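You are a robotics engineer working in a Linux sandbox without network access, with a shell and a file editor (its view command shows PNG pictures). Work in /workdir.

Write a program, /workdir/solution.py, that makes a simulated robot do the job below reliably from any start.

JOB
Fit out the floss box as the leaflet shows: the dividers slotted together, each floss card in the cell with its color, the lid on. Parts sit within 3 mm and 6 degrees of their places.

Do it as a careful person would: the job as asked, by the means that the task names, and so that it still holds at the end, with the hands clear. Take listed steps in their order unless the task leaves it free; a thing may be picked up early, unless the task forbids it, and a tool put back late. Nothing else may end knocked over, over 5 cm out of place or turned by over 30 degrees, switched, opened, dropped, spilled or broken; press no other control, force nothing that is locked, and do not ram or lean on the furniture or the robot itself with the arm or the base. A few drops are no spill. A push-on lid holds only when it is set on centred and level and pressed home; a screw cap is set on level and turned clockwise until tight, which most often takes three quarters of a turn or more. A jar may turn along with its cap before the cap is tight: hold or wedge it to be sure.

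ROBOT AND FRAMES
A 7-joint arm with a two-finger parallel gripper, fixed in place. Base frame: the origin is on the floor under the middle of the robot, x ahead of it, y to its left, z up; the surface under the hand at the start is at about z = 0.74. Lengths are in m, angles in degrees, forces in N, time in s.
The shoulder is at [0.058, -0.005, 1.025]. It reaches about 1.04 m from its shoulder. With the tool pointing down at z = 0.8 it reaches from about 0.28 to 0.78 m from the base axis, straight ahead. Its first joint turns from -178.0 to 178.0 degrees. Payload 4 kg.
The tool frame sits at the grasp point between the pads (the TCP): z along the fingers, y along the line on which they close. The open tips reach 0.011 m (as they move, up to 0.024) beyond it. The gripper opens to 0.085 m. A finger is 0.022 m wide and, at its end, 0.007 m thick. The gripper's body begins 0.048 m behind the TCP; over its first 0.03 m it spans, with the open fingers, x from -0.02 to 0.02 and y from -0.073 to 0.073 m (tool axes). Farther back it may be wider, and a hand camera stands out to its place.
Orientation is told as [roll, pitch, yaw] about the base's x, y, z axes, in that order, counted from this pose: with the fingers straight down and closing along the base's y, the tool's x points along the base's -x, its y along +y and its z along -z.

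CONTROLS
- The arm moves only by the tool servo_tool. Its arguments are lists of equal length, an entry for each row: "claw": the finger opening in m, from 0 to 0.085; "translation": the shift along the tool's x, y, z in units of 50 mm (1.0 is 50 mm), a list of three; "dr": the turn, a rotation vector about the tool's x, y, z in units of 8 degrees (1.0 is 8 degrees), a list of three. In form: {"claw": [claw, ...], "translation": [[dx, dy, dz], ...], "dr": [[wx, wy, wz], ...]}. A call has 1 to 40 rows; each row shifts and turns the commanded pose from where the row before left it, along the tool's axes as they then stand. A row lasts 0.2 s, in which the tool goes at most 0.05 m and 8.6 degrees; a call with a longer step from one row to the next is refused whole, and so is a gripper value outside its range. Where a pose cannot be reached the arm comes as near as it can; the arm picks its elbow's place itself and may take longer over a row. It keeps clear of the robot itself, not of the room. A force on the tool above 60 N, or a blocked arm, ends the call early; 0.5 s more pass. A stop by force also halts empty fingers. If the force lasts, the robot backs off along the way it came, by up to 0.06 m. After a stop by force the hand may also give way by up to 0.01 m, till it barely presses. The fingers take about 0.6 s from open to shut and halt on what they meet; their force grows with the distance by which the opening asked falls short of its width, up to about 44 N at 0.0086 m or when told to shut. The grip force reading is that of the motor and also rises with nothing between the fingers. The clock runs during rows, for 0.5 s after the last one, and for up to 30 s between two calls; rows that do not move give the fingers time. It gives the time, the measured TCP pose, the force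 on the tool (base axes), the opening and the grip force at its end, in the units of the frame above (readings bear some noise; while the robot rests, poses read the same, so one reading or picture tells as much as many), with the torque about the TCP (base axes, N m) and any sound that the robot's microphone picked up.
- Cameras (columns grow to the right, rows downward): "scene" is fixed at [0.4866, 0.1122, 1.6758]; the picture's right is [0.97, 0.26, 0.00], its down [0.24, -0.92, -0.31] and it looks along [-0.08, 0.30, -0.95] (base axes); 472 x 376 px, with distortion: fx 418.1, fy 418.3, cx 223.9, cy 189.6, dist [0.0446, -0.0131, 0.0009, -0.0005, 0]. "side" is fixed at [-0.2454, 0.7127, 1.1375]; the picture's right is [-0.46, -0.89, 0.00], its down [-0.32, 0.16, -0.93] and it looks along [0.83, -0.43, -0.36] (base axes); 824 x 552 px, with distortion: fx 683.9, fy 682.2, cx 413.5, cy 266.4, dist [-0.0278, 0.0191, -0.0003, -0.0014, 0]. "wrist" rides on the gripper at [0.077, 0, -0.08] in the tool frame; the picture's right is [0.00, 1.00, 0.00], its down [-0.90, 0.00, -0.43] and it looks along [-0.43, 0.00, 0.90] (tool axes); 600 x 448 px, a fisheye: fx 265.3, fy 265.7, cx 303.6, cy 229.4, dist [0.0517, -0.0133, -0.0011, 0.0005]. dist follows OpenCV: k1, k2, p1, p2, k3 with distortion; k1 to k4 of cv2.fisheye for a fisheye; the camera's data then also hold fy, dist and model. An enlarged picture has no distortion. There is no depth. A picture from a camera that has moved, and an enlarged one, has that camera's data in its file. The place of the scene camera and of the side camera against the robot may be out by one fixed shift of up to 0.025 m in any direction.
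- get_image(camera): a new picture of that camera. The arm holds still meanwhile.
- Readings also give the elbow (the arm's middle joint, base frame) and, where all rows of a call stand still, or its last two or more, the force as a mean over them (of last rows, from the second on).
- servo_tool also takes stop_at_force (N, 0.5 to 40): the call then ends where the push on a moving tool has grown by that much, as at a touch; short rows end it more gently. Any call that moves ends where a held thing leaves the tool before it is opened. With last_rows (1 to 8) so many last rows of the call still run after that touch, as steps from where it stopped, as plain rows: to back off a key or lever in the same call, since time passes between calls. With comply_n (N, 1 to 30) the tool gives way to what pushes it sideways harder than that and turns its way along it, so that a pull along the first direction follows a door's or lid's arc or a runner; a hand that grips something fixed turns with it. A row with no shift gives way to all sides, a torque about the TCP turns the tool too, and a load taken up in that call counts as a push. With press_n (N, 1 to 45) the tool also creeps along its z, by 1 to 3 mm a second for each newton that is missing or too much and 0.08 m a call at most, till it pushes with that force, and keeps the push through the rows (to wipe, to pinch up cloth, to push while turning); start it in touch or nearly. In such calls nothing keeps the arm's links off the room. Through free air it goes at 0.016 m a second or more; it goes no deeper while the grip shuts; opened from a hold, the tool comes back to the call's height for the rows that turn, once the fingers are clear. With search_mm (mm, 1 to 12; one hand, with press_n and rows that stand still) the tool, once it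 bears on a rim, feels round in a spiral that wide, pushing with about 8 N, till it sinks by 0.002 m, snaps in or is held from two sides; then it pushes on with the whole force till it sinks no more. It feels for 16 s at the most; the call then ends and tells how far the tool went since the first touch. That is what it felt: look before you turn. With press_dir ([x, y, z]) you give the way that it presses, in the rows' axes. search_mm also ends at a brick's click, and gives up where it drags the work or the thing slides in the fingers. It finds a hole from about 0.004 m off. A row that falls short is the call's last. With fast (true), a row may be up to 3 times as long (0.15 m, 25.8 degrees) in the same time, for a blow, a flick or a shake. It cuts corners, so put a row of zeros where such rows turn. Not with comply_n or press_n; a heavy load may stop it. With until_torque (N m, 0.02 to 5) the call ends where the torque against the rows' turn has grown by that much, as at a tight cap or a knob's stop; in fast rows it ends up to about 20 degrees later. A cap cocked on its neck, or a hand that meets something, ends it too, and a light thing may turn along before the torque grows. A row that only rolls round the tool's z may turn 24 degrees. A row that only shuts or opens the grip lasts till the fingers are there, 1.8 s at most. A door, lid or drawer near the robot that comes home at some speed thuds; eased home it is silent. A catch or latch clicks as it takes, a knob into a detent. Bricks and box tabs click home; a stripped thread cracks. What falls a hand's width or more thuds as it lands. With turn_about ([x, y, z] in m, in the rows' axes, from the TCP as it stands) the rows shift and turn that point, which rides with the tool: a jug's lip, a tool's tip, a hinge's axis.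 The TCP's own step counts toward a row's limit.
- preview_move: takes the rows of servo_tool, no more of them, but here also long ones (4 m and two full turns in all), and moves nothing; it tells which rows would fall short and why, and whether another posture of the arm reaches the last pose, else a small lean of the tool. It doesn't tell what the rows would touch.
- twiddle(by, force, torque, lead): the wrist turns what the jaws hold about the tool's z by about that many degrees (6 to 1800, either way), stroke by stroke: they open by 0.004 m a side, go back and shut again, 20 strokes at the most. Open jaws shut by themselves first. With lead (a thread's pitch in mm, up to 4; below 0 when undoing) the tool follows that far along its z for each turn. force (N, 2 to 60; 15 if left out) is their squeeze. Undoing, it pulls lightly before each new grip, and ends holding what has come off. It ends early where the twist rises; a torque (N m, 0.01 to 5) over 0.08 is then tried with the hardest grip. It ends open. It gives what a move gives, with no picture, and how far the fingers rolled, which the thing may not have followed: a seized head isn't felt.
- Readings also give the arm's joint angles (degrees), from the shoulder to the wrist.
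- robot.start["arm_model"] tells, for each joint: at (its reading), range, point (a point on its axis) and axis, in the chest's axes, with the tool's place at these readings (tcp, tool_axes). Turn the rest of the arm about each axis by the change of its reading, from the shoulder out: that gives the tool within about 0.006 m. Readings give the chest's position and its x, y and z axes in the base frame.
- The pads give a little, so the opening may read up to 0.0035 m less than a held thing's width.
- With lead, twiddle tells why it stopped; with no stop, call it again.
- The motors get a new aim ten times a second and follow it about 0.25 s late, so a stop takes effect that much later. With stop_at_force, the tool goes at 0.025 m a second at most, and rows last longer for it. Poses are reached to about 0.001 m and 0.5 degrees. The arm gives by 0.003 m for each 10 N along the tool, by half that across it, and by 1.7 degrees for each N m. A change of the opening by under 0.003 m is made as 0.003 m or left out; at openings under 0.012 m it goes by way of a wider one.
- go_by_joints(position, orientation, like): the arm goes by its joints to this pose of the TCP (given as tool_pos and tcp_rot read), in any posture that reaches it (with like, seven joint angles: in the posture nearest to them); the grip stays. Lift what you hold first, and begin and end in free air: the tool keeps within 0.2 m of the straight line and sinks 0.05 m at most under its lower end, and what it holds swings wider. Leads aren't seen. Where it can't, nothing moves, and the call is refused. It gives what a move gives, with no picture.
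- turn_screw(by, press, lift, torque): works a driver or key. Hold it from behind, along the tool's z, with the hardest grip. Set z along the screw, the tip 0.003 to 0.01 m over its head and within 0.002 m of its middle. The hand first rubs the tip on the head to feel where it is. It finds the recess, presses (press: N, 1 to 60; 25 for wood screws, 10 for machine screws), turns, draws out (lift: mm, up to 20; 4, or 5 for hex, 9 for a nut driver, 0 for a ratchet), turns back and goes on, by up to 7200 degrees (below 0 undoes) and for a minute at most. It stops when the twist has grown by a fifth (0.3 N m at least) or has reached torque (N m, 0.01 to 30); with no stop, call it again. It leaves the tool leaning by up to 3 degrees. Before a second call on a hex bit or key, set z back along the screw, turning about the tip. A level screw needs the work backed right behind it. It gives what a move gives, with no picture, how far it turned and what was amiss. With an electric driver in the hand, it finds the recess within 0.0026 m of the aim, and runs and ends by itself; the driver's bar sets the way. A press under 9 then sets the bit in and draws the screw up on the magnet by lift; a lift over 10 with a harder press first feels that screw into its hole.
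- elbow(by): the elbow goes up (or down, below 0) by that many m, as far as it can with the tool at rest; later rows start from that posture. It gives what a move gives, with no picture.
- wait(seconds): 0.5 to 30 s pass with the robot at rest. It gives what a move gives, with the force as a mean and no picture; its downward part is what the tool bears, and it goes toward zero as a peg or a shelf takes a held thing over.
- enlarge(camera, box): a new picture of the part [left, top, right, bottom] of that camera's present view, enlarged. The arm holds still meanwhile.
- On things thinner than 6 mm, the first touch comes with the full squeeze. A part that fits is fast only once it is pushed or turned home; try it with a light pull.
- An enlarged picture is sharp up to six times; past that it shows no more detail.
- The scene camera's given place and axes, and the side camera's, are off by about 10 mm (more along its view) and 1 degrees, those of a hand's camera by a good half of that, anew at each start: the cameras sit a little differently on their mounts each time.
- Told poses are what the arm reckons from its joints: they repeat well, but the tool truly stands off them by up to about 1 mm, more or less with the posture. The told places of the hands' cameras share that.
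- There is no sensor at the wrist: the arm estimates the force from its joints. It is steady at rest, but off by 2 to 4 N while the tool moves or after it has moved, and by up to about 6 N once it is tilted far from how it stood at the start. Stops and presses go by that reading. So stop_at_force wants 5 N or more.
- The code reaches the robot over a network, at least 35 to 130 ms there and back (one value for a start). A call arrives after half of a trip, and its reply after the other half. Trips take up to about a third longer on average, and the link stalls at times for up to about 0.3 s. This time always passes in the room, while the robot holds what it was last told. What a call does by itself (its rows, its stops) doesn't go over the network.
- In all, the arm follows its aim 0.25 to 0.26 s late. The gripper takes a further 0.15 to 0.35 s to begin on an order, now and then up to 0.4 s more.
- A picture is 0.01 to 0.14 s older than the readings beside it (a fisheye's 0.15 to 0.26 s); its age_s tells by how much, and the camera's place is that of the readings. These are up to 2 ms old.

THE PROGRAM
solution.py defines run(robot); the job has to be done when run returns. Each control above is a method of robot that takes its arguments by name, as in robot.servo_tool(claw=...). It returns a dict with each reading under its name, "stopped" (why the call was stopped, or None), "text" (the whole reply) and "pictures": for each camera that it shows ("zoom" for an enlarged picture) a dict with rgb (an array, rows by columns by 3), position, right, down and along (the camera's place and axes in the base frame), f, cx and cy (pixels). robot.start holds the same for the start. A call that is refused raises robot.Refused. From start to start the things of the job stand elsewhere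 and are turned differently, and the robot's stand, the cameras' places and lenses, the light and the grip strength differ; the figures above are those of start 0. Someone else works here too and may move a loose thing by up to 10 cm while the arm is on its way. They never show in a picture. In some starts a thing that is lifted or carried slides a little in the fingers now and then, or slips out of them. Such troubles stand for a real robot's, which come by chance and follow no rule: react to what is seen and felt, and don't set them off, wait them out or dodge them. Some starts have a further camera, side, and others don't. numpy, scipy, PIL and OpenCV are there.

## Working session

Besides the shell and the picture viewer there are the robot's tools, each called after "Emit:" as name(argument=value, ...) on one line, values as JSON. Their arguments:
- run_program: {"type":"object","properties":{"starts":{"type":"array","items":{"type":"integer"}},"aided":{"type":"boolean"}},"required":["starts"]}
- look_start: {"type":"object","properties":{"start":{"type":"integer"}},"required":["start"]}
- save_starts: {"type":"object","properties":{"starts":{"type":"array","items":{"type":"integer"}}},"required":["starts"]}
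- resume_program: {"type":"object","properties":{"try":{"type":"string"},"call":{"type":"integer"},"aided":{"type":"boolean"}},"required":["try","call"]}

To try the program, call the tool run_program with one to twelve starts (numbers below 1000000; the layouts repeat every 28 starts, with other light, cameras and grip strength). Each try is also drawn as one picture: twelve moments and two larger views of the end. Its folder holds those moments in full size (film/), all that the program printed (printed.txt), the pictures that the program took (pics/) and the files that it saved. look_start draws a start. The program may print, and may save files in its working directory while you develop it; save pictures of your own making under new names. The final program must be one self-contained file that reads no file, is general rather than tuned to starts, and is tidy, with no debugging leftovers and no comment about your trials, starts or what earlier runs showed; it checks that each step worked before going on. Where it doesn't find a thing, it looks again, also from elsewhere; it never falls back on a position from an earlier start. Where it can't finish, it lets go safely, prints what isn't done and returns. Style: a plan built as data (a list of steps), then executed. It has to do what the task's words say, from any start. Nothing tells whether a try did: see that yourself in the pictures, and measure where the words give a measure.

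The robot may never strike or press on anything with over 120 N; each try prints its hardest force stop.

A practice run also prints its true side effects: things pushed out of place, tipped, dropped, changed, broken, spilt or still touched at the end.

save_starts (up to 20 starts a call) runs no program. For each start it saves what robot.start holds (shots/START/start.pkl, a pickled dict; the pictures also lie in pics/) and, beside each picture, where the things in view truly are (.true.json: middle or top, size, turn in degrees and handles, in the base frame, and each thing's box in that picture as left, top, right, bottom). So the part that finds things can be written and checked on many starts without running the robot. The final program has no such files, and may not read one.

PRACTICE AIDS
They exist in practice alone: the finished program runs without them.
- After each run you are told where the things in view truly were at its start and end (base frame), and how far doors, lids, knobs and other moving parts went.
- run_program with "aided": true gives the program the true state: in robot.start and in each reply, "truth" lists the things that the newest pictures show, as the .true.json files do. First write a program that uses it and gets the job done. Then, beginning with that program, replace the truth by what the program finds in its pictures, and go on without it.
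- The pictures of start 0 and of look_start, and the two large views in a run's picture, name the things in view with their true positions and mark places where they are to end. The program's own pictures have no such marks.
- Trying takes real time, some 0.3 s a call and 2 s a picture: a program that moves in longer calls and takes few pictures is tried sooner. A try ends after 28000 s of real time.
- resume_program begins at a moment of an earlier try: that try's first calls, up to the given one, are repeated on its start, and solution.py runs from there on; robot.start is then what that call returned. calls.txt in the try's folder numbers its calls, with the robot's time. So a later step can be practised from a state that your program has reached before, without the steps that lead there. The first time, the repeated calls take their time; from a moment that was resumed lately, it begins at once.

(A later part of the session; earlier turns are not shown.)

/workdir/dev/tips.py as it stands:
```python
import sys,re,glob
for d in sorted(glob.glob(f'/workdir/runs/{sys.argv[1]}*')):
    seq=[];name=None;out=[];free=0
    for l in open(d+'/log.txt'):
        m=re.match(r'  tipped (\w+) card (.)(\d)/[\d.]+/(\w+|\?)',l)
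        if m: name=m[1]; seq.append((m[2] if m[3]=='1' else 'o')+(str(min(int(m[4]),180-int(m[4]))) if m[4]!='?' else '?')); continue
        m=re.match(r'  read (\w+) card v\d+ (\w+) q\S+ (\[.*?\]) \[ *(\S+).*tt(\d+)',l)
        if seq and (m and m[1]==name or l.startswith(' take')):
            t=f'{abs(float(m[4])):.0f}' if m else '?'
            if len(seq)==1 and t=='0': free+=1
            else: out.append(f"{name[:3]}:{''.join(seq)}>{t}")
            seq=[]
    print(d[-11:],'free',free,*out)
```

```bash
cd /workdir && ls runs | tail -20 && wc -l src/*.py && cat dev/br.sh dev/ev.sh dev/mk.sh
```

```text
050_start19
051_start19
052_start11
052_start19
052_start23
052_start24
052_start26
052_start27
053_start23
054_start23
055_start23
056_start23
057_start29
057_start30
057_start31
057_start32
057_start33
057_start34
057_start35
057_start36
  293 src/a_base.py
  210 src/b_shapes.py
  339 src/c_fit.py
  357 src/d_bench.py
  521 src/e_job.py
   25 src/f_plan.py
 1745 total
#!/bin/bash
# events of a run: br.sh RUN [from-pattern]
sed -n "/${2:-=====}/,\$p" /workdir/runs/$1/log.txt | awk '/^  view/{next} /^ part /{next} /^    move/{ if ($0 ~ /F\[[^]]*\] +[a-zA-Z]/) {s=$0; sub(/ the commanded pose.*/,"",s); sub(/the force on the tool changed by as much as was asked;/,"touch",s); print substr(s,4,170)}; next} /^  (refit|read)/&&/True/&&!/lid/{next} /^ take/&&/scoop False/&&/lean 0 /{next} /^ settled/{next} /^ sits/&&/False \[ *[0-9][0-9]/{next} {print substr($0,1,165)}'
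#!/bin/bash
# short events of runs with a prefix
for d in /workdir/runs/$1*; do echo "== $(basename $d)"; /workdir/dev/br.sh $(basename $d) | grep -vE "^===|^ (felt|box|lid )|tipped|^ search|^ take .*cost|TILT|lid hold|stopped in row [0-9]+: touch|UNWIND" | cut -c1-${3:-130} | head -${2:-14}; done; python /workdir/dev/tips.py $1
#!/bin/bash
cd /workdir; cat src/*.py > solution.py; for t in "$@"; do cat dev/$t.py >> solution.py; done; python -c "import solution"
```

```bash
cd /workdir && cat src/a_base.py
```

```text
"""Fit out the floss box: comb strips, tab dividers, floss cards, lid.

Lengths are in mm and angles in degrees; a pose is a 4 x 4 matrix in the base frame.
"""
import copy
import functools
import itertools

import cv2
import numpy as np
from scipy.optimize import least_squares, linear_sum_assignment
from scipy.spatial import KDTree
from scipy.spatial.distance import cdist
from scipy.spatial.transform import Rotation

inv = np.linalg.inv
norm = np.linalg.norm


class Trouble(Exception):
    """Something did not go as intended."""


# ---------------------------------------------------------------- poses

def pose(at=(0, 0, 0), turn=(0, 0, 0)):
    """Pose(s) from a place and a rotation vector in degrees."""
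    at, turn = np.broadcast_arrays(np.asarray(at, float), np.asarray(turn, float))
    out = np.zeros(at.shape[:-1] + (4, 4))
    out[..., :3, :3] = Rotation.from_rotvec(np.radians(turn)).as_matrix()
    out[..., :3, 3] = at
    out[..., 3, 3] = 1
    return out


def level(x, y, z, yaw=0.0):
    return pose((x, y, z), (0, 0, yaw))


def carry(frame, points):
    return points @ np.swapaxes(frame[..., :3, :3], -1, -2) + frame[..., None, :3, 3]


def turn_of(frame):
    return np.degrees(Rotation.from_matrix(frame[..., :3, :3]).as_rotvec())


def yaw_of(frame):
    return np.degrees(np.arctan2(frame[1, 0] - frame[0, 1], frame[0, 0] + frame[1, 1]))


def tilt_of(frame):
    return np.degrees(np.arccos(np.clip(frame[..., 2, 2], -1, 1)))


def raised(frame, by):
    return level(0, 0, by) @ frame


def wrap(angle, middle=0.0, period=360.0):
    return (angle - middle + period / 2) % period - period / 2 + middle


DOWN = pose(turn=(0, 180, 0))
HALF_TURN = level(0, 0, 0, 180)


# ---------------------------------------------------------------- arm

SHORT = "it fell short"


class Arm:
    """Straight moves of the tool, in poses."""

    def __init__(self, robot):
        self.robot = robot
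        self.reading = robot.start
        self.aim = self.tool
        self.claw, self.stuck = self.width, False
        model = robot.start["arm_model"]
        shoulder, elbow, wrist = 1000 * np.array(model["point"])[[1, 3, 5]]
        self.shoulder = shoulder + np.multiply(robot.start["chest position"], 1000)
        self.links = norm(elbow - shoulder), norm(wrist - elbow)
        self.hand = norm(np.multiply(model["tcp"], 1000) - wrist)

    @property
    def tool(self):
        frame = level(*np.multiply(self.reading["tool_pos"], 1000))
        frame[:3, :3] = Rotation.from_euler("xyz", self.reading["tcp_rot"], degrees=True).as_matrix()
        return frame @ DOWN

    @property
    def width(self):
        return 1000 * self.reading["gripper_width"]

    def easy_yaw(self, at):
        """The yaw at which the last joint is in the middle of its range: camera away from the robot."""
        return np.degrees(np.arctan2(at[1] - self.shoulder[1], at[0] - self.shoulder[0])) - 180

    def twist(self, frame):
        return abs(self.split(frame)[6])

    def reaches(self, frame):
        """Whether the joints stay clear of their stops, with the elbow up and the wrist bent down."""
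        (upper, fore), (x, y, z) = self.links, frame[:3, 3] - self.hand * frame[:3, 2] - self.shoulder
        span = norm((x, y, z))
        if not 265 < span < upper + fore - 12:
            return False
        dip = np.arccos((fore ** 2 + span ** 2 - upper ** 2) / (2 * fore * span)) - np.arcsin(z / span)
        forearm = level(0, 0, 0, np.degrees(np.arctan2(y, x))) @ pose(turn=(0, np.degrees(dip), 0))
        along, _, above = frame[:3, 2] @ forearm[:3, :3]
        return along > -0.1 and above < -0.15

    def split(self, frame):
        """A tool pose as place, lean from the vertical and wrist turn from the easy yaw."""
        axis = np.cross((0, 0, -1), frame[:3, 2])
        lean = axis / max(norm(axis), 1e-9) * (180 - tilt_of(frame))
        yaw = yaw_of(pose(turn=-lean) @ frame @ DOWN)
        return np.r_[frame[:3, 3], lean, wrap(yaw - self.easy_yaw(frame[:3, 3]))]

    def join(self, parts):
        return pose(parts[:3], parts[3:6]) @ level(0, 0, 0, parts[6] + self.easy_yaw(parts[:3])) @ DOWN

    def between(self, start, goal, step):
        """The poses after start on the straight way to the goal."""
        a, b = self.split(start), self.split(goal)
        turning = norm(b[3:6] - a[3:6]) + abs(b[6] - a[6]) + norm(b[:2] - a[:2]) / 8
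        count = int(np.ceil(max(1, norm(b[:3] - a[:3]) / step, turning / min(7.5, 1.5 * step))))
        return [self.join(a + (b - a) * (k + 1) / count) for k in range(count)]

    def rows(self, start, goals, step):
        frames = [start]
        for goal in goals:
            frames += self.between(frames[-1], goal, step)
        steps = inv(np.array(frames[:-1])) @ np.array(frames[1:])
        return (steps[:, :3, 3] / 50).tolist(), (turn_of(steps) / 8).tolist()

    def move(self, *goals, claw=None, step=35.0, rest=2, **options):
        """Go through the goals; returns why the arm stopped early, or None."""
        self.claw = np.clip(self.claw if claw is None else claw, 0, 85)
        shifts, turns = self.rows(self.aim, goals, step) if goals else ([], [])
        shifts, turns = shifts + [[0, 0, 0]] * rest, turns + [[0, 0, 0]] * rest
        for k in range(0, len(shifts), 40):
            self.reading = self.robot.servo_tool(claw=[self.claw / 1000] * len(shifts[k:k + 40]),
                                                 translation=shifts[k:k + 40], dr=turns[k:k + 40], **options)
            if self.reading["stopped"]:
                self.aim = self.tool
                return self.reading["stopped"]
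        if goals:
            miss = inv(goals[-1]) @ self.tool
            if norm(miss[:3, 3]) > 2.5 or norm(turn_of(miss)) > 1.5:
                self.aim = self.tool
                return SHORT
            self.aim = pose((self.tool - goals[-1])[:3, 3] * (0.5 if rest else 0)) @ goals[-1]
        return None

    def wound_up(self):
        """Whether the arm has strayed from its usual posture."""
        _, _, swivel, _, roll, bend, _ = self.reading["joint angles"]
        return self.stuck or abs(swivel) > 50 or abs(roll) > 110 or bend < 0

    def unwind(self, height):
        """Rise to a height with the tool upright, and go into the usual posture by the joints."""
        self.move(raised(self.aim, np.clip(height - self.aim[2, 3], 0, 40)), step=15, rest=0)
        self.move(level(*self.aim[:2, 3], max(height, self.aim[2, 3]), yaw_of(self.aim @ DOWN)) @ DOWN)
        if self.tool[2, 3] > height - 60:
            at = np.r_[450 * self.aim[:2, 3] / norm(self.aim[:2, 3]), height]
            yaw = self.easy_yaw(at)
            self.reading = self.robot.go_by_joints(position=(at / 1000).tolist(), orientation=[0, 0, wrap(yaw)],
                                                   like=[wrap(yaw + 180), 30, 0, 90, 0, 60, 0])
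            self.aim, self.stuck = self.tool, False

    def grip(self, claw):
        self.move(claw=claw, rest=1)
        return self.width


# ---------------------------------------------------------------- pictures

WAYS = 12


class View:
    """A picture with the pose of its camera."""

    def __init__(self, picture):
        self.rgb = picture["rgb"]
        self.lens = {key: value for key, value in picture.items() if key != "rgb"}
        self.frame = level(*np.multiply(picture["position"], 1000))
        axes = np.column_stack([picture["right"], picture["down"], picture["along"]])
        self.frame[:3, :3] = Rotation.from_matrix(axes).as_matrix()
        self.cache = {}

    def pixels(self, points):
        lens = self.lens
        x, y, z = np.moveaxis((points - self.frame[:3, 3]) @ self.frame[:3, :3], -1, 0)
        if lens.get("model") == "fisheye":
            off = np.hypot(x, y) + 1e-9
            angle = np.arctan2(off, z)
            gain = angle * np.polyval(np.r_[lens["dist"][::-1], 1], angle ** 2) / off
        else:
            gain = 1 / np.maximum(z, 1e-3)
            if "dist" in lens:
                square = np.minimum((x * x + y * y) * gain ** 2, 2)
                gain = gain * (1 + lens["dist"][0] * square + lens["dist"][1] * square ** 2)
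        return np.stack([lens["f"] * x * gain + lens["cx"], lens.get("fy", lens["f"]) * y * gain + lens["cy"]], -1)

    def plan(self, middle, half, grain):
        """The picture laid onto the level plane through middle; also gives each cell's place."""
        ticks = np.arange(-half, half + 1, grain)
        places = np.stack(np.broadcast_arrays(ticks[None], ticks[:, None], 0.0), -1) + middle
        uv = self.pixels(places).astype(np.float32)
        return cv2.remap(self.rgb, uv[..., 0], uv[..., 1], cv2.INTER_LINEAR), places

    def grain(self, at):
        """The width of a pixel at a place."""
        return abs((at - self.frame[:3, 3]) @ self.frame[:3, 2]) / self.lens["f"]

    def shows(self, uv, margin=4):
        return ((uv > margin) & (uv < np.array(self.rgb.shape[1::-1]) - 1 - margin)).all(-1)

    def tones(self, faint):
        """The picture over its local brightness; for the clear lid its violet tinge is brought out."""
        if faint not in self.cache:
            tones = cv2.GaussianBlur(self.rgb.astype(np.float32), (0, 0), 1.5 if faint else 0.8)
            tones /= cv2.GaussianBlur(tones.mean(2), (0, 0), 20)[..., None] + 25
            self.cache[faint] = tones @ np.float32([[.7, 2.5, 0], [.7, -5, 0], [.7, 2.5, 0]]) if faint else tones
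        return self.cache[faint]

    def edges(self, faint, slack):
        """For each of WAYS directions: how strong an edge of that direction lies within slack pixels, if any."""
        if (faint, None) not in self.cache:
            dx, dy = (cv2.Sobel(self.tones(faint), cv2.CV_32F, *d) / 8 for d in ((1, 0), (0, 1)))
            xx, yy, xy = (dx * dx).sum(2), (dy * dy).sum(2), (dx * dy).sum(2)
            angle, size = np.arctan2(2 * xy, xx - yy) / 2, np.sqrt(xx + yy)
            ridge = cv2.Canny(*((5000 * size * f(angle)).astype(np.int16) for f in (np.cos, np.sin)), 60, 100,
                              L2gradient=True) > 0
            rows, columns = np.nonzero(ridge)
            off = wrap(np.degrees(angle[ridge]) - 180 / WAYS * np.arange(WAYS)[:, None], period=180)
            maps = np.zeros((WAYS,) + ridge.shape, np.uint8)
            maps[:, rows, columns] = 255 * size[ridge] / (size[ridge] + 0.03) * np.clip(1.6 - abs(off) / 18, 0, 1)
            self.cache[faint, None] = maps
        if (faint, slack) not in self.cache:
            disc = cv2.getStructuringElement(cv2.MORPH_ELLIPSE, (2 * slack + 1,) * 2)
            self.cache[faint, slack] = np.array([cv2.GaussianBlur(cv2.dilate(m, disc), (0, 0), 0.3 + 0.6 * slack)
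                                                 for m in self.cache[faint, None]])
        return self.cache[faint, slack]


def sample(image, uv):
    uv = (uv if uv.ndim == 3 else uv[None]).astype(np.float32)
    return cv2.remap(image, uv[..., 0], uv[..., 1], cv2.INTER_LINEAR, borderMode=cv2.BORDER_REPLICATE)


class Eye:
    """The wrist camera. Its mount is corrected once it has been measured."""

    def __init__(self, arm):
        self.arm = arm
        self.lens = View(arm.robot.start["pictures"]["wrist"])
        self.told = inv(arm.tool) @ self.lens.frame
        self.mount = self.told.copy()

    def view(self, picture):
        view = View(picture)
        view.tool, view.width = self.arm.tool, self.arm.width
        view.tool[:3, :3] = view.frame[:3, :3] @ self.told[:3, :3].T
        view.frame = view.tool @ self.mount
        return view

    def wide(self):
        return self.view(self.arm.robot.get_image(camera="wrist")["pictures"]["wrist"])

    def zoom(self, at, radius):
        """An enlarged picture of the ball of that radius round a place."""
        self.lens.frame = self.arm.tool @ self.mount
        rows, columns = self.lens.rgb.shape[:2]
        half = np.clip(self.lens.lens["f"] * np.arctan(radius / norm(at - self.lens.frame[:3, 3])), 45, 150)
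        u, v = np.clip(self.lens.pixels(np.asarray(at, float)), half, (columns - half, rows - half))
        box = [int(round(c)) for c in (u - half, v - half, u + half, v + half)]
        return self.view(self.arm.robot.enlarge(camera="wrist", box=box)["pictures"]["zoom"])

    def stand(self, at, distance, turn=0.0, lean=25.0, swing=0.0, ahead=12.0):
        """A reachable tool pose that shows a place from that distance, ahead of the picture's middle."""
        for extra in sorted(range(-40, 60, 4), key=abs):
            frame = level(*at, self.arm.easy_yaw(at)) @ pose(turn=(0, lean + extra, 0)) @ pose(turn=(swing, 0, 0))
            camera = frame @ level(0, 0, 0, turn) @ DOWN @ pose(turn=turn_of(self.mount))
            sight = camera[:3, :3] @ (0, -np.sin(np.radians(ahead)), np.cos(np.radians(ahead)))
            camera[:3, 3] -= distance * sight
            if self.arm.reaches(camera @ inv(self.mount)):
                break
        return camera @ inv(self.mount)
```

```bash
cd /workdir && cat src/e_job.py
```

```text
# ---------------------------------------------------------------- ways to take hold

LEANS = (0, 6, -6, 12, -12, 20, -20)
STEEPEST = 50


class Grasp:
    """The hand enters at one pose, open by one of claws, and shuts at another; the thing then has the pose hold in it.

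    The fingertips may rest on something by graze.
    """

    def __init__(self, cost, tool, hold, width, claws, entry=None, graze=0.0):
        self.cost, self.tool, self.hold, self.width, self.claws, self.graze = cost, tool, hold, width, claws, graze
        self.entry = tool if entry is None else entry
        self.claw = claws[0]


def lowest(shape, frame):
    return carry(frame, shape.corners)[:, 2].min()


def face_grasps(shape, frame, holds):
    """Grips by the faces at an edge. The hand may stand more upright than the part, which the fingers then raise."""
    foot = lowest(shape, frame)
    for twin, (rank, (x, z, direction, depth)), lean, less in itertools.product(
            shape.twins, enumerate(holds), LEANS, (0, 1.5, 3)):
        edge = pose((x, 0, z), (0, direction + lean, 0)) @ DOWN
        into = pose((0, 0, depth - less - 8 * abs(np.sin(np.radians(lean))) - tip_of(shape.thick)))
        aligned, cost, hold = frame @ twin @ edge, 8 * rank + abs(lean) + 4 * less, inv(edge @ into)
        slope = np.degrees(np.arctan2(aligned[2, 1], -aligned[2, 2]))
        side = np.sign(slope)
        if abs(slope) <= STEEPEST:
            yield Grasp(cost, aligned @ into, hold, shape.thick, (16, 12, shape.thick + 5))
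        elif abs(slope) < 105 and not less:
            scoop = aligned @ pose(turn=(slope - side * STEEPEST, 0, 0)) @ pose((0, 3 * side, 2.5))
            yield Grasp(cost + 30, scoop @ into, hold, shape.thick, (shape.thick + 15,), graze=1.2)
        if 3 < abs(slope) < 25:
            upright, height = aligned @ pose(turn=(slope, 0, 0)), aligned[2, 3] - foot
            stood = upright @ pose((0, 0.75 * height * np.tan(np.radians(slope)), height - height / np.cos(np.radians(slope))))
            for aside in (0, 1.5, 3, 4.5):
                entry = upright @ pose((0, side * aside, 0)) @ into
                yield Grasp(cost + aside, stood @ into, hold, shape.thick, (16, 13, 10, 8), entry, graze=less / 3)


def top_grasps(shape, frame):
    return face_grasps(shape, frame, shape.holds)


def pinch_grasps(shape, frame):
    """Grips across a part from over one of its faces."""
    for twin, (rank, (x, z, direction, width)), turn, lean, less in itertools.product(
            shape.twins[:2], enumerate(shape.pinches), (0, 180), (0, 12, -12, 25, -25), (-1.5, 0)):
        lift = less + 11 * abs(np.sin(np.radians(lean)))
        grip = (pose((x, lift - shape.high[1], z), (-90, 0, 0)) @ level(0, 0, 0, direction + turn) @
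                pose(turn=(0, lean, 0)) @ DOWN @ pose((0, 0, -tip_of(width))))
        low_ends = carry(grip, np.array([(-6 * np.sign(lean), side * (width / 2 - 2), tip_of(width)) for side in (1, -1)]))
        if not lean or max(shape.room(np.eye(4), end[None] * (1, 0, 1)) for end in low_ends) < 0.5:
            claws = (width + 16, width + 11, width + 7, width + 4)
            yield Grasp(8 * rank + abs(lean) + 10 * less, frame @ twin @ grip, inv(grip), width, claws, graze=2.8)


def pushes(shape, frame):
    """Ways to push a part by an edge with shut fingers: (cost, the tool's first pose, level direction)."""
    skin = carry(frame, shape.skin)
    for axis, sign, turn, aside, deeper in itertools.product(
            (0, 1, 2), (1, -1), (0, 90, 180, 270), (0, 5, -5, 12, -12), (2, 0, -1.5)):
        if abs(frame[2, axis]) < 0.75:
            track = level(*carry(frame, shape.middle[None])[0], np.degrees(np.arctan2(*sign * frame[1::-1, axis])))
            along, across = (7, 11) if turn % 180 else (11, 7)
            points = carry(inv(track), skin)
            points = points[abs(points[:, 1] - aside) < across]
            rear = points[points[:, 0] < points[:, 0].min(initial=0) + 1.5]
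            for tips in {rear[:, 2].min(), max(rear[:, 2].min(), rear[:, 2].max() - 4)} if len(rear) else ():
                tool = track @ level(rear[0, 0] - along - 4, aside, tips - deeper + tip_of(0), turn) @ DOWN
                for skew in (0, 25, -25):
                    yield 3 * abs(aside) - 5 * deeper + abs(skew), tool, (track @ level(0, 0, 0, skew))[:3, 0]


def misfit(thing, seat):
    """How far a thing's middle is from its place, and by how much it is turned."""
    middle = pose(thing.shape.middle)
    misses = [inv(seat @ middle) @ thing.pose @ twin @ middle for twin in thing.shape.twins]
    return norm(misses[0][:3, 3]), min(norm(turn_of(miss)) for miss in misses)


# ---------------------------------------------------------------- the work

PATIENCE = 3000  # seconds


class Job(Bench):
    def within_reach(self, tool):
        return (180 - tilt_of(tool) < STEEPEST + 6 and self.arm.twist(tool) < 150 and
                self.arm.reaches(tool) and self.arm.reaches(raised(tool, 55)))

    def room(self, tool, claw, cloud):
        """How far the hand stays from the points and from the table."""
        hand = hand_shape(claw)
        return min(hand.room(tool, cloud), lowest(hand, tool) - self.box.pose[2, 3] + TABLE_UNDER_FLOOR)

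    def choose(self, thing, grasps, without=None, suits=bool):
        """The cheapest grasp that the arm reaches and that suits, the roomier the better; misses vary the choice."""
        others, own = self.cloud(thing.middle, 130, thing, without), carry(thing.pose, thing.shape.skin)
        grasps = [grasp for grasp in grasps if self.within_reach(grasp.tool)]
        for grasp, luck in zip(grasps, np.random.default_rng(thing.missed).random(len(grasps))):
            grasp.cost += self.arm.twist(grasp.tool) / 30 + 12 * min(thing.missed, 2) * luck
        best = None
        for grasp in sorted(grasps, key=lambda grasp: grasp.cost):
            if best and best.cost <= grasp.cost:
                break
            entry, tool = (frame @ pose((0, 0, -grasp.graze)) for frame in (grasp.entry, grasp.tool))
            if self.room(tool, grasp.width, others) > 0.3:
                room, grasp.claw = max((min(self.room(entry, claw, others), self.room(tool, claw, others),
                                            self.room(grasp.entry, claw, own), 2.2), claw) for claw in grasp.claws)
                grasp.cost += 20 * (2.2 - room)
                if room > 0.3 and not (best and best.cost <= grasp.cost) and suits(grasp):
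                    best = grasp
        return best

    def touch(self, goal):
        """Go gently to a pose; meeting something just short of it will do."""
        self.arm.move(goal, step=5, stop_at_force=8, rest=1)
        if norm((self.arm.tool - goal)[:3, 3]) > 2.8:
            raise Trouble("something is in the fingers' way")

    def take(self, thing, grasp):
        thing.missed += 1
        self.travel(grasp.entry @ pose((0, 0, -22)), gap=5, claw=grasp.claw)
        self.touch(grasp.entry)
        if grasp.entry is not grasp.tool:
            self.move(grasp.tool, step=3, rest=1)
        aside = (inv(self.arm.tool) @ grasp.tool)[0, 3]
        width = self.arm.grip(0)
        if not max(0.7, grasp.width - 5) < width < grasp.width + 6:
            thing.astray = True
            raise Trouble(f"the fingers missed the {thing.name}")
        self.held, self.hold, thing.missed = thing, pose((aside, 0, 0)) @ grasp.hold, 0
        self.check_hold()

    def let_go(self, by=4.0):
        """Open a little and draw the fingers straight back."""
        if self.held:
            self.held.pose = self.arm.tool @ self.hold
        self.held = None
        self.arm.grip(self.arm.width + by)
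        self.arm.move(self.arm.aim @ pose((0, 0, -16)), step=4, rest=0)

    def has_tipped(self, card):
        """Look between the open fingers, whether the card leans on one of them."""
        upright = level(*card.middle - (0, 0, CARD.height / 2), np.degrees(np.arctan2(*card.pose[1::-1, 0])))
        frames = grid(upright, (0, 6, 0), 0.2, [level(0, 0, 0, yaw) for yaw in range(-6, 7)])
        best = frames[flange_contrast(frames, self.eye.zoom(card.middle, 30), card.colours[1]).argmax()]
        ends = carry(inv(self.arm.tool) @ best, np.array([(x, 0, CARD.height) for x in (-11, 11)]))[:, 1]
        return abs(ends).max() > self.arm.width / 2 - 2.25

    def let_stand(self, place):
        """Let go of a card. It may rock and tip against a finger; then it is gripped, hung straight and let go anew."""
        card, self.held = self.held, None
        card.pose, tool = place, self.arm.aim
        self.arm.move(claw=8, rest=6)
        for _ in range(12):
            if not self.has_tipped(card):
                break
            self.arm.grip(0)
            self.arm.move(raised(tool, 2), tool, step=1.5, rest=1)
            self.arm.move(claw=8, rest=6)
        self.arm.move(self.arm.aim @ pose((0, 0, -8)), step=2, rest=0)

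    def measure_hold(self):
        """See how the held part sits in the fingers; it may have slid."""
        self.check_hold()
        part = self.held
        view = self.eye.zoom(part.middle, 12 + part.shape.high[0])
        shape, along, turn = (HELD_CARD, 1, 6) if part.shape is CARD else (part.shape, 3, 8)
        for spread in ((along, 0.6, 4, 0.5, turn, 0.5), (8, 0.6, 10, 0.5, 25, 0.5)):
            frame, quality = fit(shape, part.pose, [view], spread, self.screens(part), rounds=5)
            if quality > 0.6:
                part.pose, self.hold = frame, inv(self.arm.tool) @ frame
                return
        raise Trouble(f"the {part.name} sits askew in the fingers")

    def lower(self, place):
        """Lower the held thing to a place, but only so far that the fingers can open; tells whether it got there."""
        tool = place @ inv(self.hold)
        cloud = self.cloud(tool[:3, 3], 90)
        claw = max(11, self.arm.width + 4)
        tool = raised(tool, next((h for h in np.arange(0.8, 8, 0.2) if self.room(raised(tool, h), claw, cloud) > 1), 8))
        for height, step in ((3, 4), (0, 1)):
            stop = self.arm.move(raised(tool, height), step=step, stop_at_force=7, rest=1)
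            self.check_hold()
            if stop and self.held.shape is not CARD:  # a card's slanted corner only eases the box aside
                break
        return self.arm.tool[2, 3] < tool[2, 3] + 1.5

    def ease_in(self, seat):
        """Work a strip into its grooves in small loops; tells whether neither end stayed on the rim and turned it."""
        loops = [seat @ level(1.8 * size * np.cos(k), 1.2 * size * np.sin(k), BOX.high[2] - 0.3 - k / 9) @ inv(self.hold)
                 for k, size in enumerate(np.sin(np.linspace(0, np.pi, 30)))]
        before = self.hold
        self.move(raised(loops[0], 2.5), step=4, rest=0)
        self.arm.move(*loops, step=2, stop_at_force=9, rest=1)
        self.measure_hold()
        return norm(turn_of(inv(before) @ self.hold)) < 2

    def sink(self, seat):
        """Lower a part into its seat, or else set it level: lifted while wedged, it would take the box along."""
        if self.lower(seat):
            return True
        self.measure_hold()
        height = (self.held.middle - seat[:3, 3] - self.held.shape.middle)[2]
        self.arm.move(raised(seat, height + 2) @ inv(self.hold), step=2, stop_at_force=12, rest=1)
        return False

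    def handy(self, shape, place, hold, lift):
        """Of the poses that look the same, the one that suits the wrist best."""
        return min((place @ twin for twin in shape.twins[:2]), key=lambda frame:
                   self.arm.twist(frame @ inv(hold)) + 360 * (not self.arm.reaches(raised(frame @ inv(hold), lift))))

    def bring(self, thing, measure):
        """Hold the thing just over its seat, lined up by what the camera sees there; gives the seat's pose."""
        for _ in range(4):
            lift = self.cloud(self.box.middle, 70)[:, 2].max() + 6 - (self.box.pose @ thing.seat)[2, 3]
            seat = self.handy(thing.shape, self.box.pose @ thing.seat, self.hold, lift)
            self.travel(raised(seat, lift) @ inv(self.hold), gap=5)
            before = self.box.pose
            if self.check_box(self.eye.zoom(self.box.middle, 85)):
                measure()
                seat = self.box.pose @ inv(before) @ seat
                self.move(raised(seat, lift) @ inv(self.hold), step=10, rest=1)
                return seat
        raise Trouble("the box does not stay in its place")

    # ---- what can be done with a part in the hand

    def insert(self, part):
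        """Put it in its seat; one that is nearly there already is only set straight."""
        shift, turn = misfit(part, self.box.pose @ part.seat)
        seat = min((self.box.pose @ part.seat @ twin for twin in part.shape.twins),
                   key=lambda frame: norm(turn_of(inv(frame) @ part.pose)))
        if not (shift < (4 if part.shape is CARD else 16) and turn < 15 and self.sink(seat)):
            for _ in range(3):
                seat = self.bring(part, self.measure_hold)
                if (part.shape is CARD or self.ease_in(seat)) and self.sink(seat):
                    break
            else:
                raise Trouble(f"the {part.name} does not go in")
        self.let_stand(seat) if part.shape is CARD else self.let_go()
        part.pose = seat

    def shelves(self, part):
        """Places on the lid where a part's upper edge stands out so that a finger gets under it, best first."""
        shape, cloud, options = part.shape, self.cloud(self.lid.middle, 150, part), []
        inset = shape.height - min(13, 0.44 * shape.height)
        for (k, half), along in itertools.product(enumerate(LID.high[[1, 0, 1, 0]]), (0, 18, -18)):
            place = self.lid.pose @ level(0, 0, 33, 90 * k) @ pose((along, half - inset, shape.high[1]), (-90, 0, 0))
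            grasp = self.choose(Thing(part.name, shape, place), top_grasps(shape, place), without=part)
            if grasp and shape.room(raised(place, 3), cloud) > 1:
                options.append((-grasp.cost - abs(along), place))
        return [place @ twin for _, place in apart(options, -1) for twin in shape.twins]

    def put_down(self, thing):
        """Put it on a free stretch of felt. Held from above it is pressed upright, else laid as flat as the hand allows."""
        spots = np.vstack([grid(tray.pose, (*(tray.shape.high[:2] - 50), 0), 10, [np.eye(4)])[:, :3, 3] for tray in self.trays])
        free = cdist(spots[:, :2], points_of(self.things(), self.box.middle, 600)[::7, :2]).min(1)
        order = np.argsort(norm(spots - self.arm.tool[:3, 3], axis=1) / 20 + norm(spots[:, :2], axis=1) / 20 - np.minimum(free, 70))
        upright = tilt_of(DOWN @ self.hold) < 35
        attitudes = ([level(0, 0, 0, yaw_of(DOWN @ self.hold)) @ inv(self.hold)] if upright else
                     [pose(turn=(roll, 0, 0)) @ DOWN for roll in ((STEEPEST, -STEEPEST) if self.arm.width < 10 else (0,))])
        for spot, turn, attitude in itertools.product(spots[order], (0, 45, -45, 90, -90), attitudes):
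            tool = level(0, 0, 0, self.arm.easy_yaw(spot) + turn) @ attitude
            tool[:3, 3] += spot - carry(tool @ self.hold, thing.shape.middle[None])[0]
            tool = raised(tool, spot[2] - lowest(thing.shape, tool @ self.hold))
            cloud = self.cloud(spot, 160)
            if (self.within_reach(tool) and self.room(raised(tool, 5), self.arm.width + 10, cloud) > 3 and
                    thing.shape.room(raised(tool @ self.hold, 5), cloud) > 3):
                self.travel(raised(tool, 18))
                self.arm.move(raised(tool, -12), step=2, stop_at_force=12 if thing.shape in (COMB, DIVIDER) else 7, rest=1)
                self.check_hold()
                self.let_stand(tool @ self.hold) if upright and thing.shape is CARD else self.let_go(10)
                thing.pose, thing.astray = tool @ self.hold, not upright
                return
        raise Trouble(f"there is no room to put the {thing.name} down")

    # ---- ways to get a part nearer to its seat; each tells whether it could be tried

    def by_top(self, part):
        """Take it by its upper edge. The camera cannot tell how a long part sits that the fingers have raised."""
        def reaches_seat(grasp):
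            seat = self.handy(part.shape, self.box.pose @ part.seat, grasp.hold, 45)
            return self.arm.reaches(raised(seat, 45) @ inv(grasp.hold))

        grasps = functools.partial(top_grasps, part.shape, part.pose)
        grasp = self.choose(part, grasps())
        if grasp and not reaches_seat(grasp):
            grasp = self.choose(part, grasps(), suits=reaches_seat) or grasp
        if grasp:
            standing = part.pose[2, 2] > 0.95 or part.shape is CARD
            self.take(part, grasp)
            self.insert(part) if standing else self.put_down(part)
        return grasp

    def by_pinch(self, part):
        """Take it across where it lies flat, and lay it on the lid with its upper edge standing out."""
        if not self.choose(part, pinch_grasps(part.shape, part.pose)):
            return None
        self.find_lid()
        shelves, cloud = self.shelves(part), self.cloud(self.lid.middle, 200, part)

        def shelf(grasp):
            return [place for place in shelves for tool in [place @ inv(grasp.hold)]
                    if self.within_reach(tool) and self.room(raised(tool, 4), grasp.width + 8, cloud) > 1.5]

        grasp = self.choose(part, pinch_grasps(part.shape, part.pose), suits=shelf)
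        if grasp:
            place = shelf(grasp)[0]
            self.take(part, grasp)
            self.travel(raised(place, 15) @ inv(self.hold))
            self.lower(place)
            self.let_go(8)
        return grasp

    def by_other_edge(self, part):
        grasp = self.choose(part, face_grasps(part.shape, part.pose, part.shape.spare_holds))
        if grasp:
            self.take(part, grasp)
            self.put_down(part)
        return grasp

    def push(self, part):
        """Push a part that the fingers cannot get at to where they can, or at least elsewhere."""
        shape, cloud, own = part.shape, self.cloud(part.middle, 260, part), carry(part.pose, part.shape.skin)
        snug = min(0.5, shape.room(raised(part.pose, 1.5), cloud)) - 1
        luck, options, ends = np.random.default_rng(part.pushed).random, [], {}
        for cost, tool, way in pushes(shape, part.pose):
            if not self.within_reach(tool) or self.room(tool, 0, own) < 1 or self.room(raised(tool, 0.7), 0, cloud) < 0.2:
                continue
            for length in (10, 20, 30, *range(45, 190, 15)):
                end, last = pose(length * way) @ part.pose, pose((length + 4) * way) @ tool
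                if (shape.room(raised(end, 1.5), cloud) < snug or self.room(raised(last, 0.7), 0, cloud) < 0.2 or
                        not self.arm.reaches(last) or self.inland(part.middle + length * way) < 10):
                    break
                key = (length, *np.round(way, 3))
                if key not in ends:
                    ends[key] = self.choose(Thing(part.name, shape, end), pinch_grasps(shape, end), without=part)
                worth = ends[key].cost + length / 2 if ends[key] else 300 + abs(length - 30)
                options.append((cost + worth + 30 * min(part.pushed, 3) * luck(), tool, last, end))
        part.missed, part.pushed = 0, part.pushed + 1
        if not options:
            return False
        _, tool, last, end = min(options, key=lambda option: option[0])
        self.travel(raised(tool, 15), claw=0)
        self.touch(tool)
        part.astray = True
        self.arm.move(last, step=5, stop_at_force=10, rest=1)
        part.pose = pose(self.arm.tool[:3, 3] - last[:3, 3]) @ end
        self.arm.move(pose((tool - last)[:3, 3] * 2 / norm((tool - last)[:3, 3])) @ self.arm.aim, rest=0)
        return True

    def tip_over(self, card):
        """Where no finger gets between a leaning card and the next, draw its top the other way under the shut fingers."""
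        seat = self.handy(CARD, self.box.pose @ card.seat, DOWN, 60)
        _, aside, height = max(carry(inv(seat) @ card.pose, np.array([(0, 0, 0), (0, 0, CARD.height)])), key=lambda p: p[2])
        tool = seat @ level(0, aside - 4 * np.sign(aside), height + tip_of(0)) @ DOWN
        self.travel(raised(tool, 8), gap=5, claw=0)
        self.arm.move(raised(tool, -1.5), step=1, stop_at_force=8, rest=1)
        end = self.arm.aim @ pose((0, -aside - 2 * np.sign(aside), 0))
        self.arm.move(end, raised(end, 6), step=1.5, rest=0)
        return True

    def make_room(self, part):
        """Take a part of its kind that stands in the way out of the box; it goes back in when the box is looked over."""
        own = KDTree(carry(part.pose, part.shape.skin))
        near = [(own.query(carry(other.pose, other.shape.skin))[0].min(), k) for k, other in enumerate(self.parts)
                if other is not part and other.shape is part.shape and self.by_seat(other)]
        for other in (self.parts[k] for distance, k in sorted(near) if distance < (5 if part.shape is CARD else 18)):
            self.locate(other)
            grasp = self.choose(other, top_grasps(other.shape, other.pose))
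            if grasp:
                self.take(other, grasp)
                self.put_down(other)
                part.astray = True
                return True
        return False

    # ---- the steps

    def sits(self, thing):
        """Whether a thing is in its seat, with a margin for what the camera can tell. Only a card can lean far there."""
        shift, turn = misfit(thing, self.box.pose @ thing.seat)
        return shift < 2.3 and turn < (4.8 if thing.shape is CARD else 7)

    def leans(self, part):
        """Whether a part is a card that is down in its cell, but not straight."""
        shift, turn = misfit(part, self.box.pose @ part.seat)
        return part.shape is CARD and shift < 4.5 and turn < 26 and not self.sits(part)

    def persist(self, action, tries):
        """Repeat an action till it tells that all is well; gives the number of tries before that one."""
        trouble = "it does not stay in its place"
        for tried in range(tries):
            if self.arm.reading["time"] > PATIENCE:
                raise Trouble("it takes too long")
            try:
                if action(tried):
                    return tried
            except Trouble as setback:
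                trouble = setback
                self.free_hand()
        raise Trouble(trouble)

    def free_hand(self):
        """Put down what is held; else open the fingers and draw them back."""
        try:
            if self.held:
                return self.put_down(self.held)
        except Trouble as trouble:
            print(f"Letting go: {trouble}.")
        self.let_go(8)

    def settle(self, part):
        """Work a part into its seat from however it stands or lies; tells whether it was there already."""

        def attempt(tried):
            self.locate(part)
            if self.sits(part) or self.leans(part) and tried > 6:
                return True
            ways = ([self.by_top, self.tip_over] if self.leans(part) else
                    [self.by_top, self.by_pinch, self.by_other_edge, self.make_room, self.push])
            if not any(way(part) for way in (ways if part.missed < 3 else ways[::-1])):
                raise Trouble(f"there is no room to take the {part.name}")
            return False

        return self.persist(attempt, 20) == 0

    def survey(self):
        self.persist(self.measure_box, 4)
        self.persist(self.find_kit, 4)

    def fit_in(self, seats):
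        """Fill the seats, each with the nearest free part of its name; the far seats first, to carry nothing over the rest."""
        def free(name):
            return [part for part in self.parts if part.name == name and part.seat is None]

        source = np.mean([part.middle for name, _ in seats for part in free(name)], 0) - self.box.middle
        for name, seat in sorted(seats, key=lambda entry: source @ (self.box.pose @ entry[1])[:3, 3]):
            part = min(free(name), key=lambda part: norm(part.middle - self.box.middle))
            part.seat = seat
            self.settle(part)
        self.look_over(part.shape)

    def look_over(self, *shapes):
        """Go through the parts of those shapes in the box till none of them needs setting straight."""
        for _ in range(8):
            if all([self.settle(part) for part in self.parts if part.seat is not None and part.shape in shapes]):
                return

    def knob_grasps(self):
        """Grips on the knob, the better the less they turn the wrist both here and over the box."""
        for yaw, lean in itertools.product(range(0, 360, 15), (0, 6, 12, 18, -6, -12, -18)):
            grip = level(0, 0, 40, yaw) @ pose(turn=(0, lean, 0)) @ DOWN @ pose((0, 0, -tip_of(19)))
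            seat = self.handy(LID, self.box.pose @ LID_SEAT, inv(grip), 40)
            yield Grasp(abs(lean) + self.arm.twist(seat @ grip) / 40, self.lid.pose @ grip, inv(grip), 19, (36,))

    def take_lid(self):
        grasp = self.choose(self.lid, self.knob_grasps())
        if not grasp:
            raise Trouble("the lid's knob is out of reach")
        self.take(self.lid, grasp)

    def measure_lid(self):
        """See how the lid hangs in the fingers. Its tilt cannot be told, so one that has slid needs a fresh grip."""
        frame, quality = fit(LID, self.lid.pose, [self.eye.zoom(self.lid.middle, 90)], (3, 3, 2, 0.4, 0.4, 15),
                             rounds=5, tries=1500)
        slide = inv(self.lid.pose) @ frame
        if quality < 0.45 or norm(slide[:2, 3]) > 2.5 or norm(turn_of(slide)) > 4:
            raise Trouble("the lid has slid in the fingers")
        self.lid.pose, self.hold = frame, inv(self.arm.tool) @ frame

    def press_lid(self):
        """Lower the lid over the rim and press it home."""
        home = self.bring(self.lid, self.measure_lid) @ inv(self.hold)
        self.move(raised(home, 13), step=6)
        self.move(raised(home, 12), step=1)
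        if not self.arm.move(raised(home, 3), step=1, stop_at_force=7, rest=1):
            self.arm.move(raised(home, -12), step=1, stop_at_force=14, rest=1)
        self.check_hold()
        if self.arm.tool[2, 3] > home[2, 3] + 2.5:
            raise Trouble("the lid does not go on")
        self.let_go(14)

    def tipped_cards(self):
        return [part for part in self.parts if part.shape is CARD and self.look_in_box(part) and not self.sits(part)]

    def close_box(self):
        """Put the lid on. It comes off again if it sits askew, or if a card is seen to have tipped under it."""
        self.lid.seat, tries = LID_SEAT, 16

        def attempt(tried):
            self.find_lid()
            if not self.in_box(self.lid):
                self.look_over(COMB, DIVIDER, *[CARD] * bool(tried))
                self.take_lid()
                self.press_lid()
                return False
            self.check_box(self.glance(LID, self.lid.pose))
            if self.sits(self.lid) and (not self.tipped_cards() or tried > tries - 4):
                return True
            self.take_lid()
            self.put_down(self.lid)
            return False

        self.persist(attempt, tries)
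        crooked = [part.name for part in self.parts if not self.sits(part)]
        if crooked:
            raise Trouble(f"not straight in the closed box: {', '.join(crooked)}")

    def stand_clear(self):
        self.arm.move(raised(self.arm.aim, max(0, TABLE + 200 - self.arm.aim[2, 3])))
```

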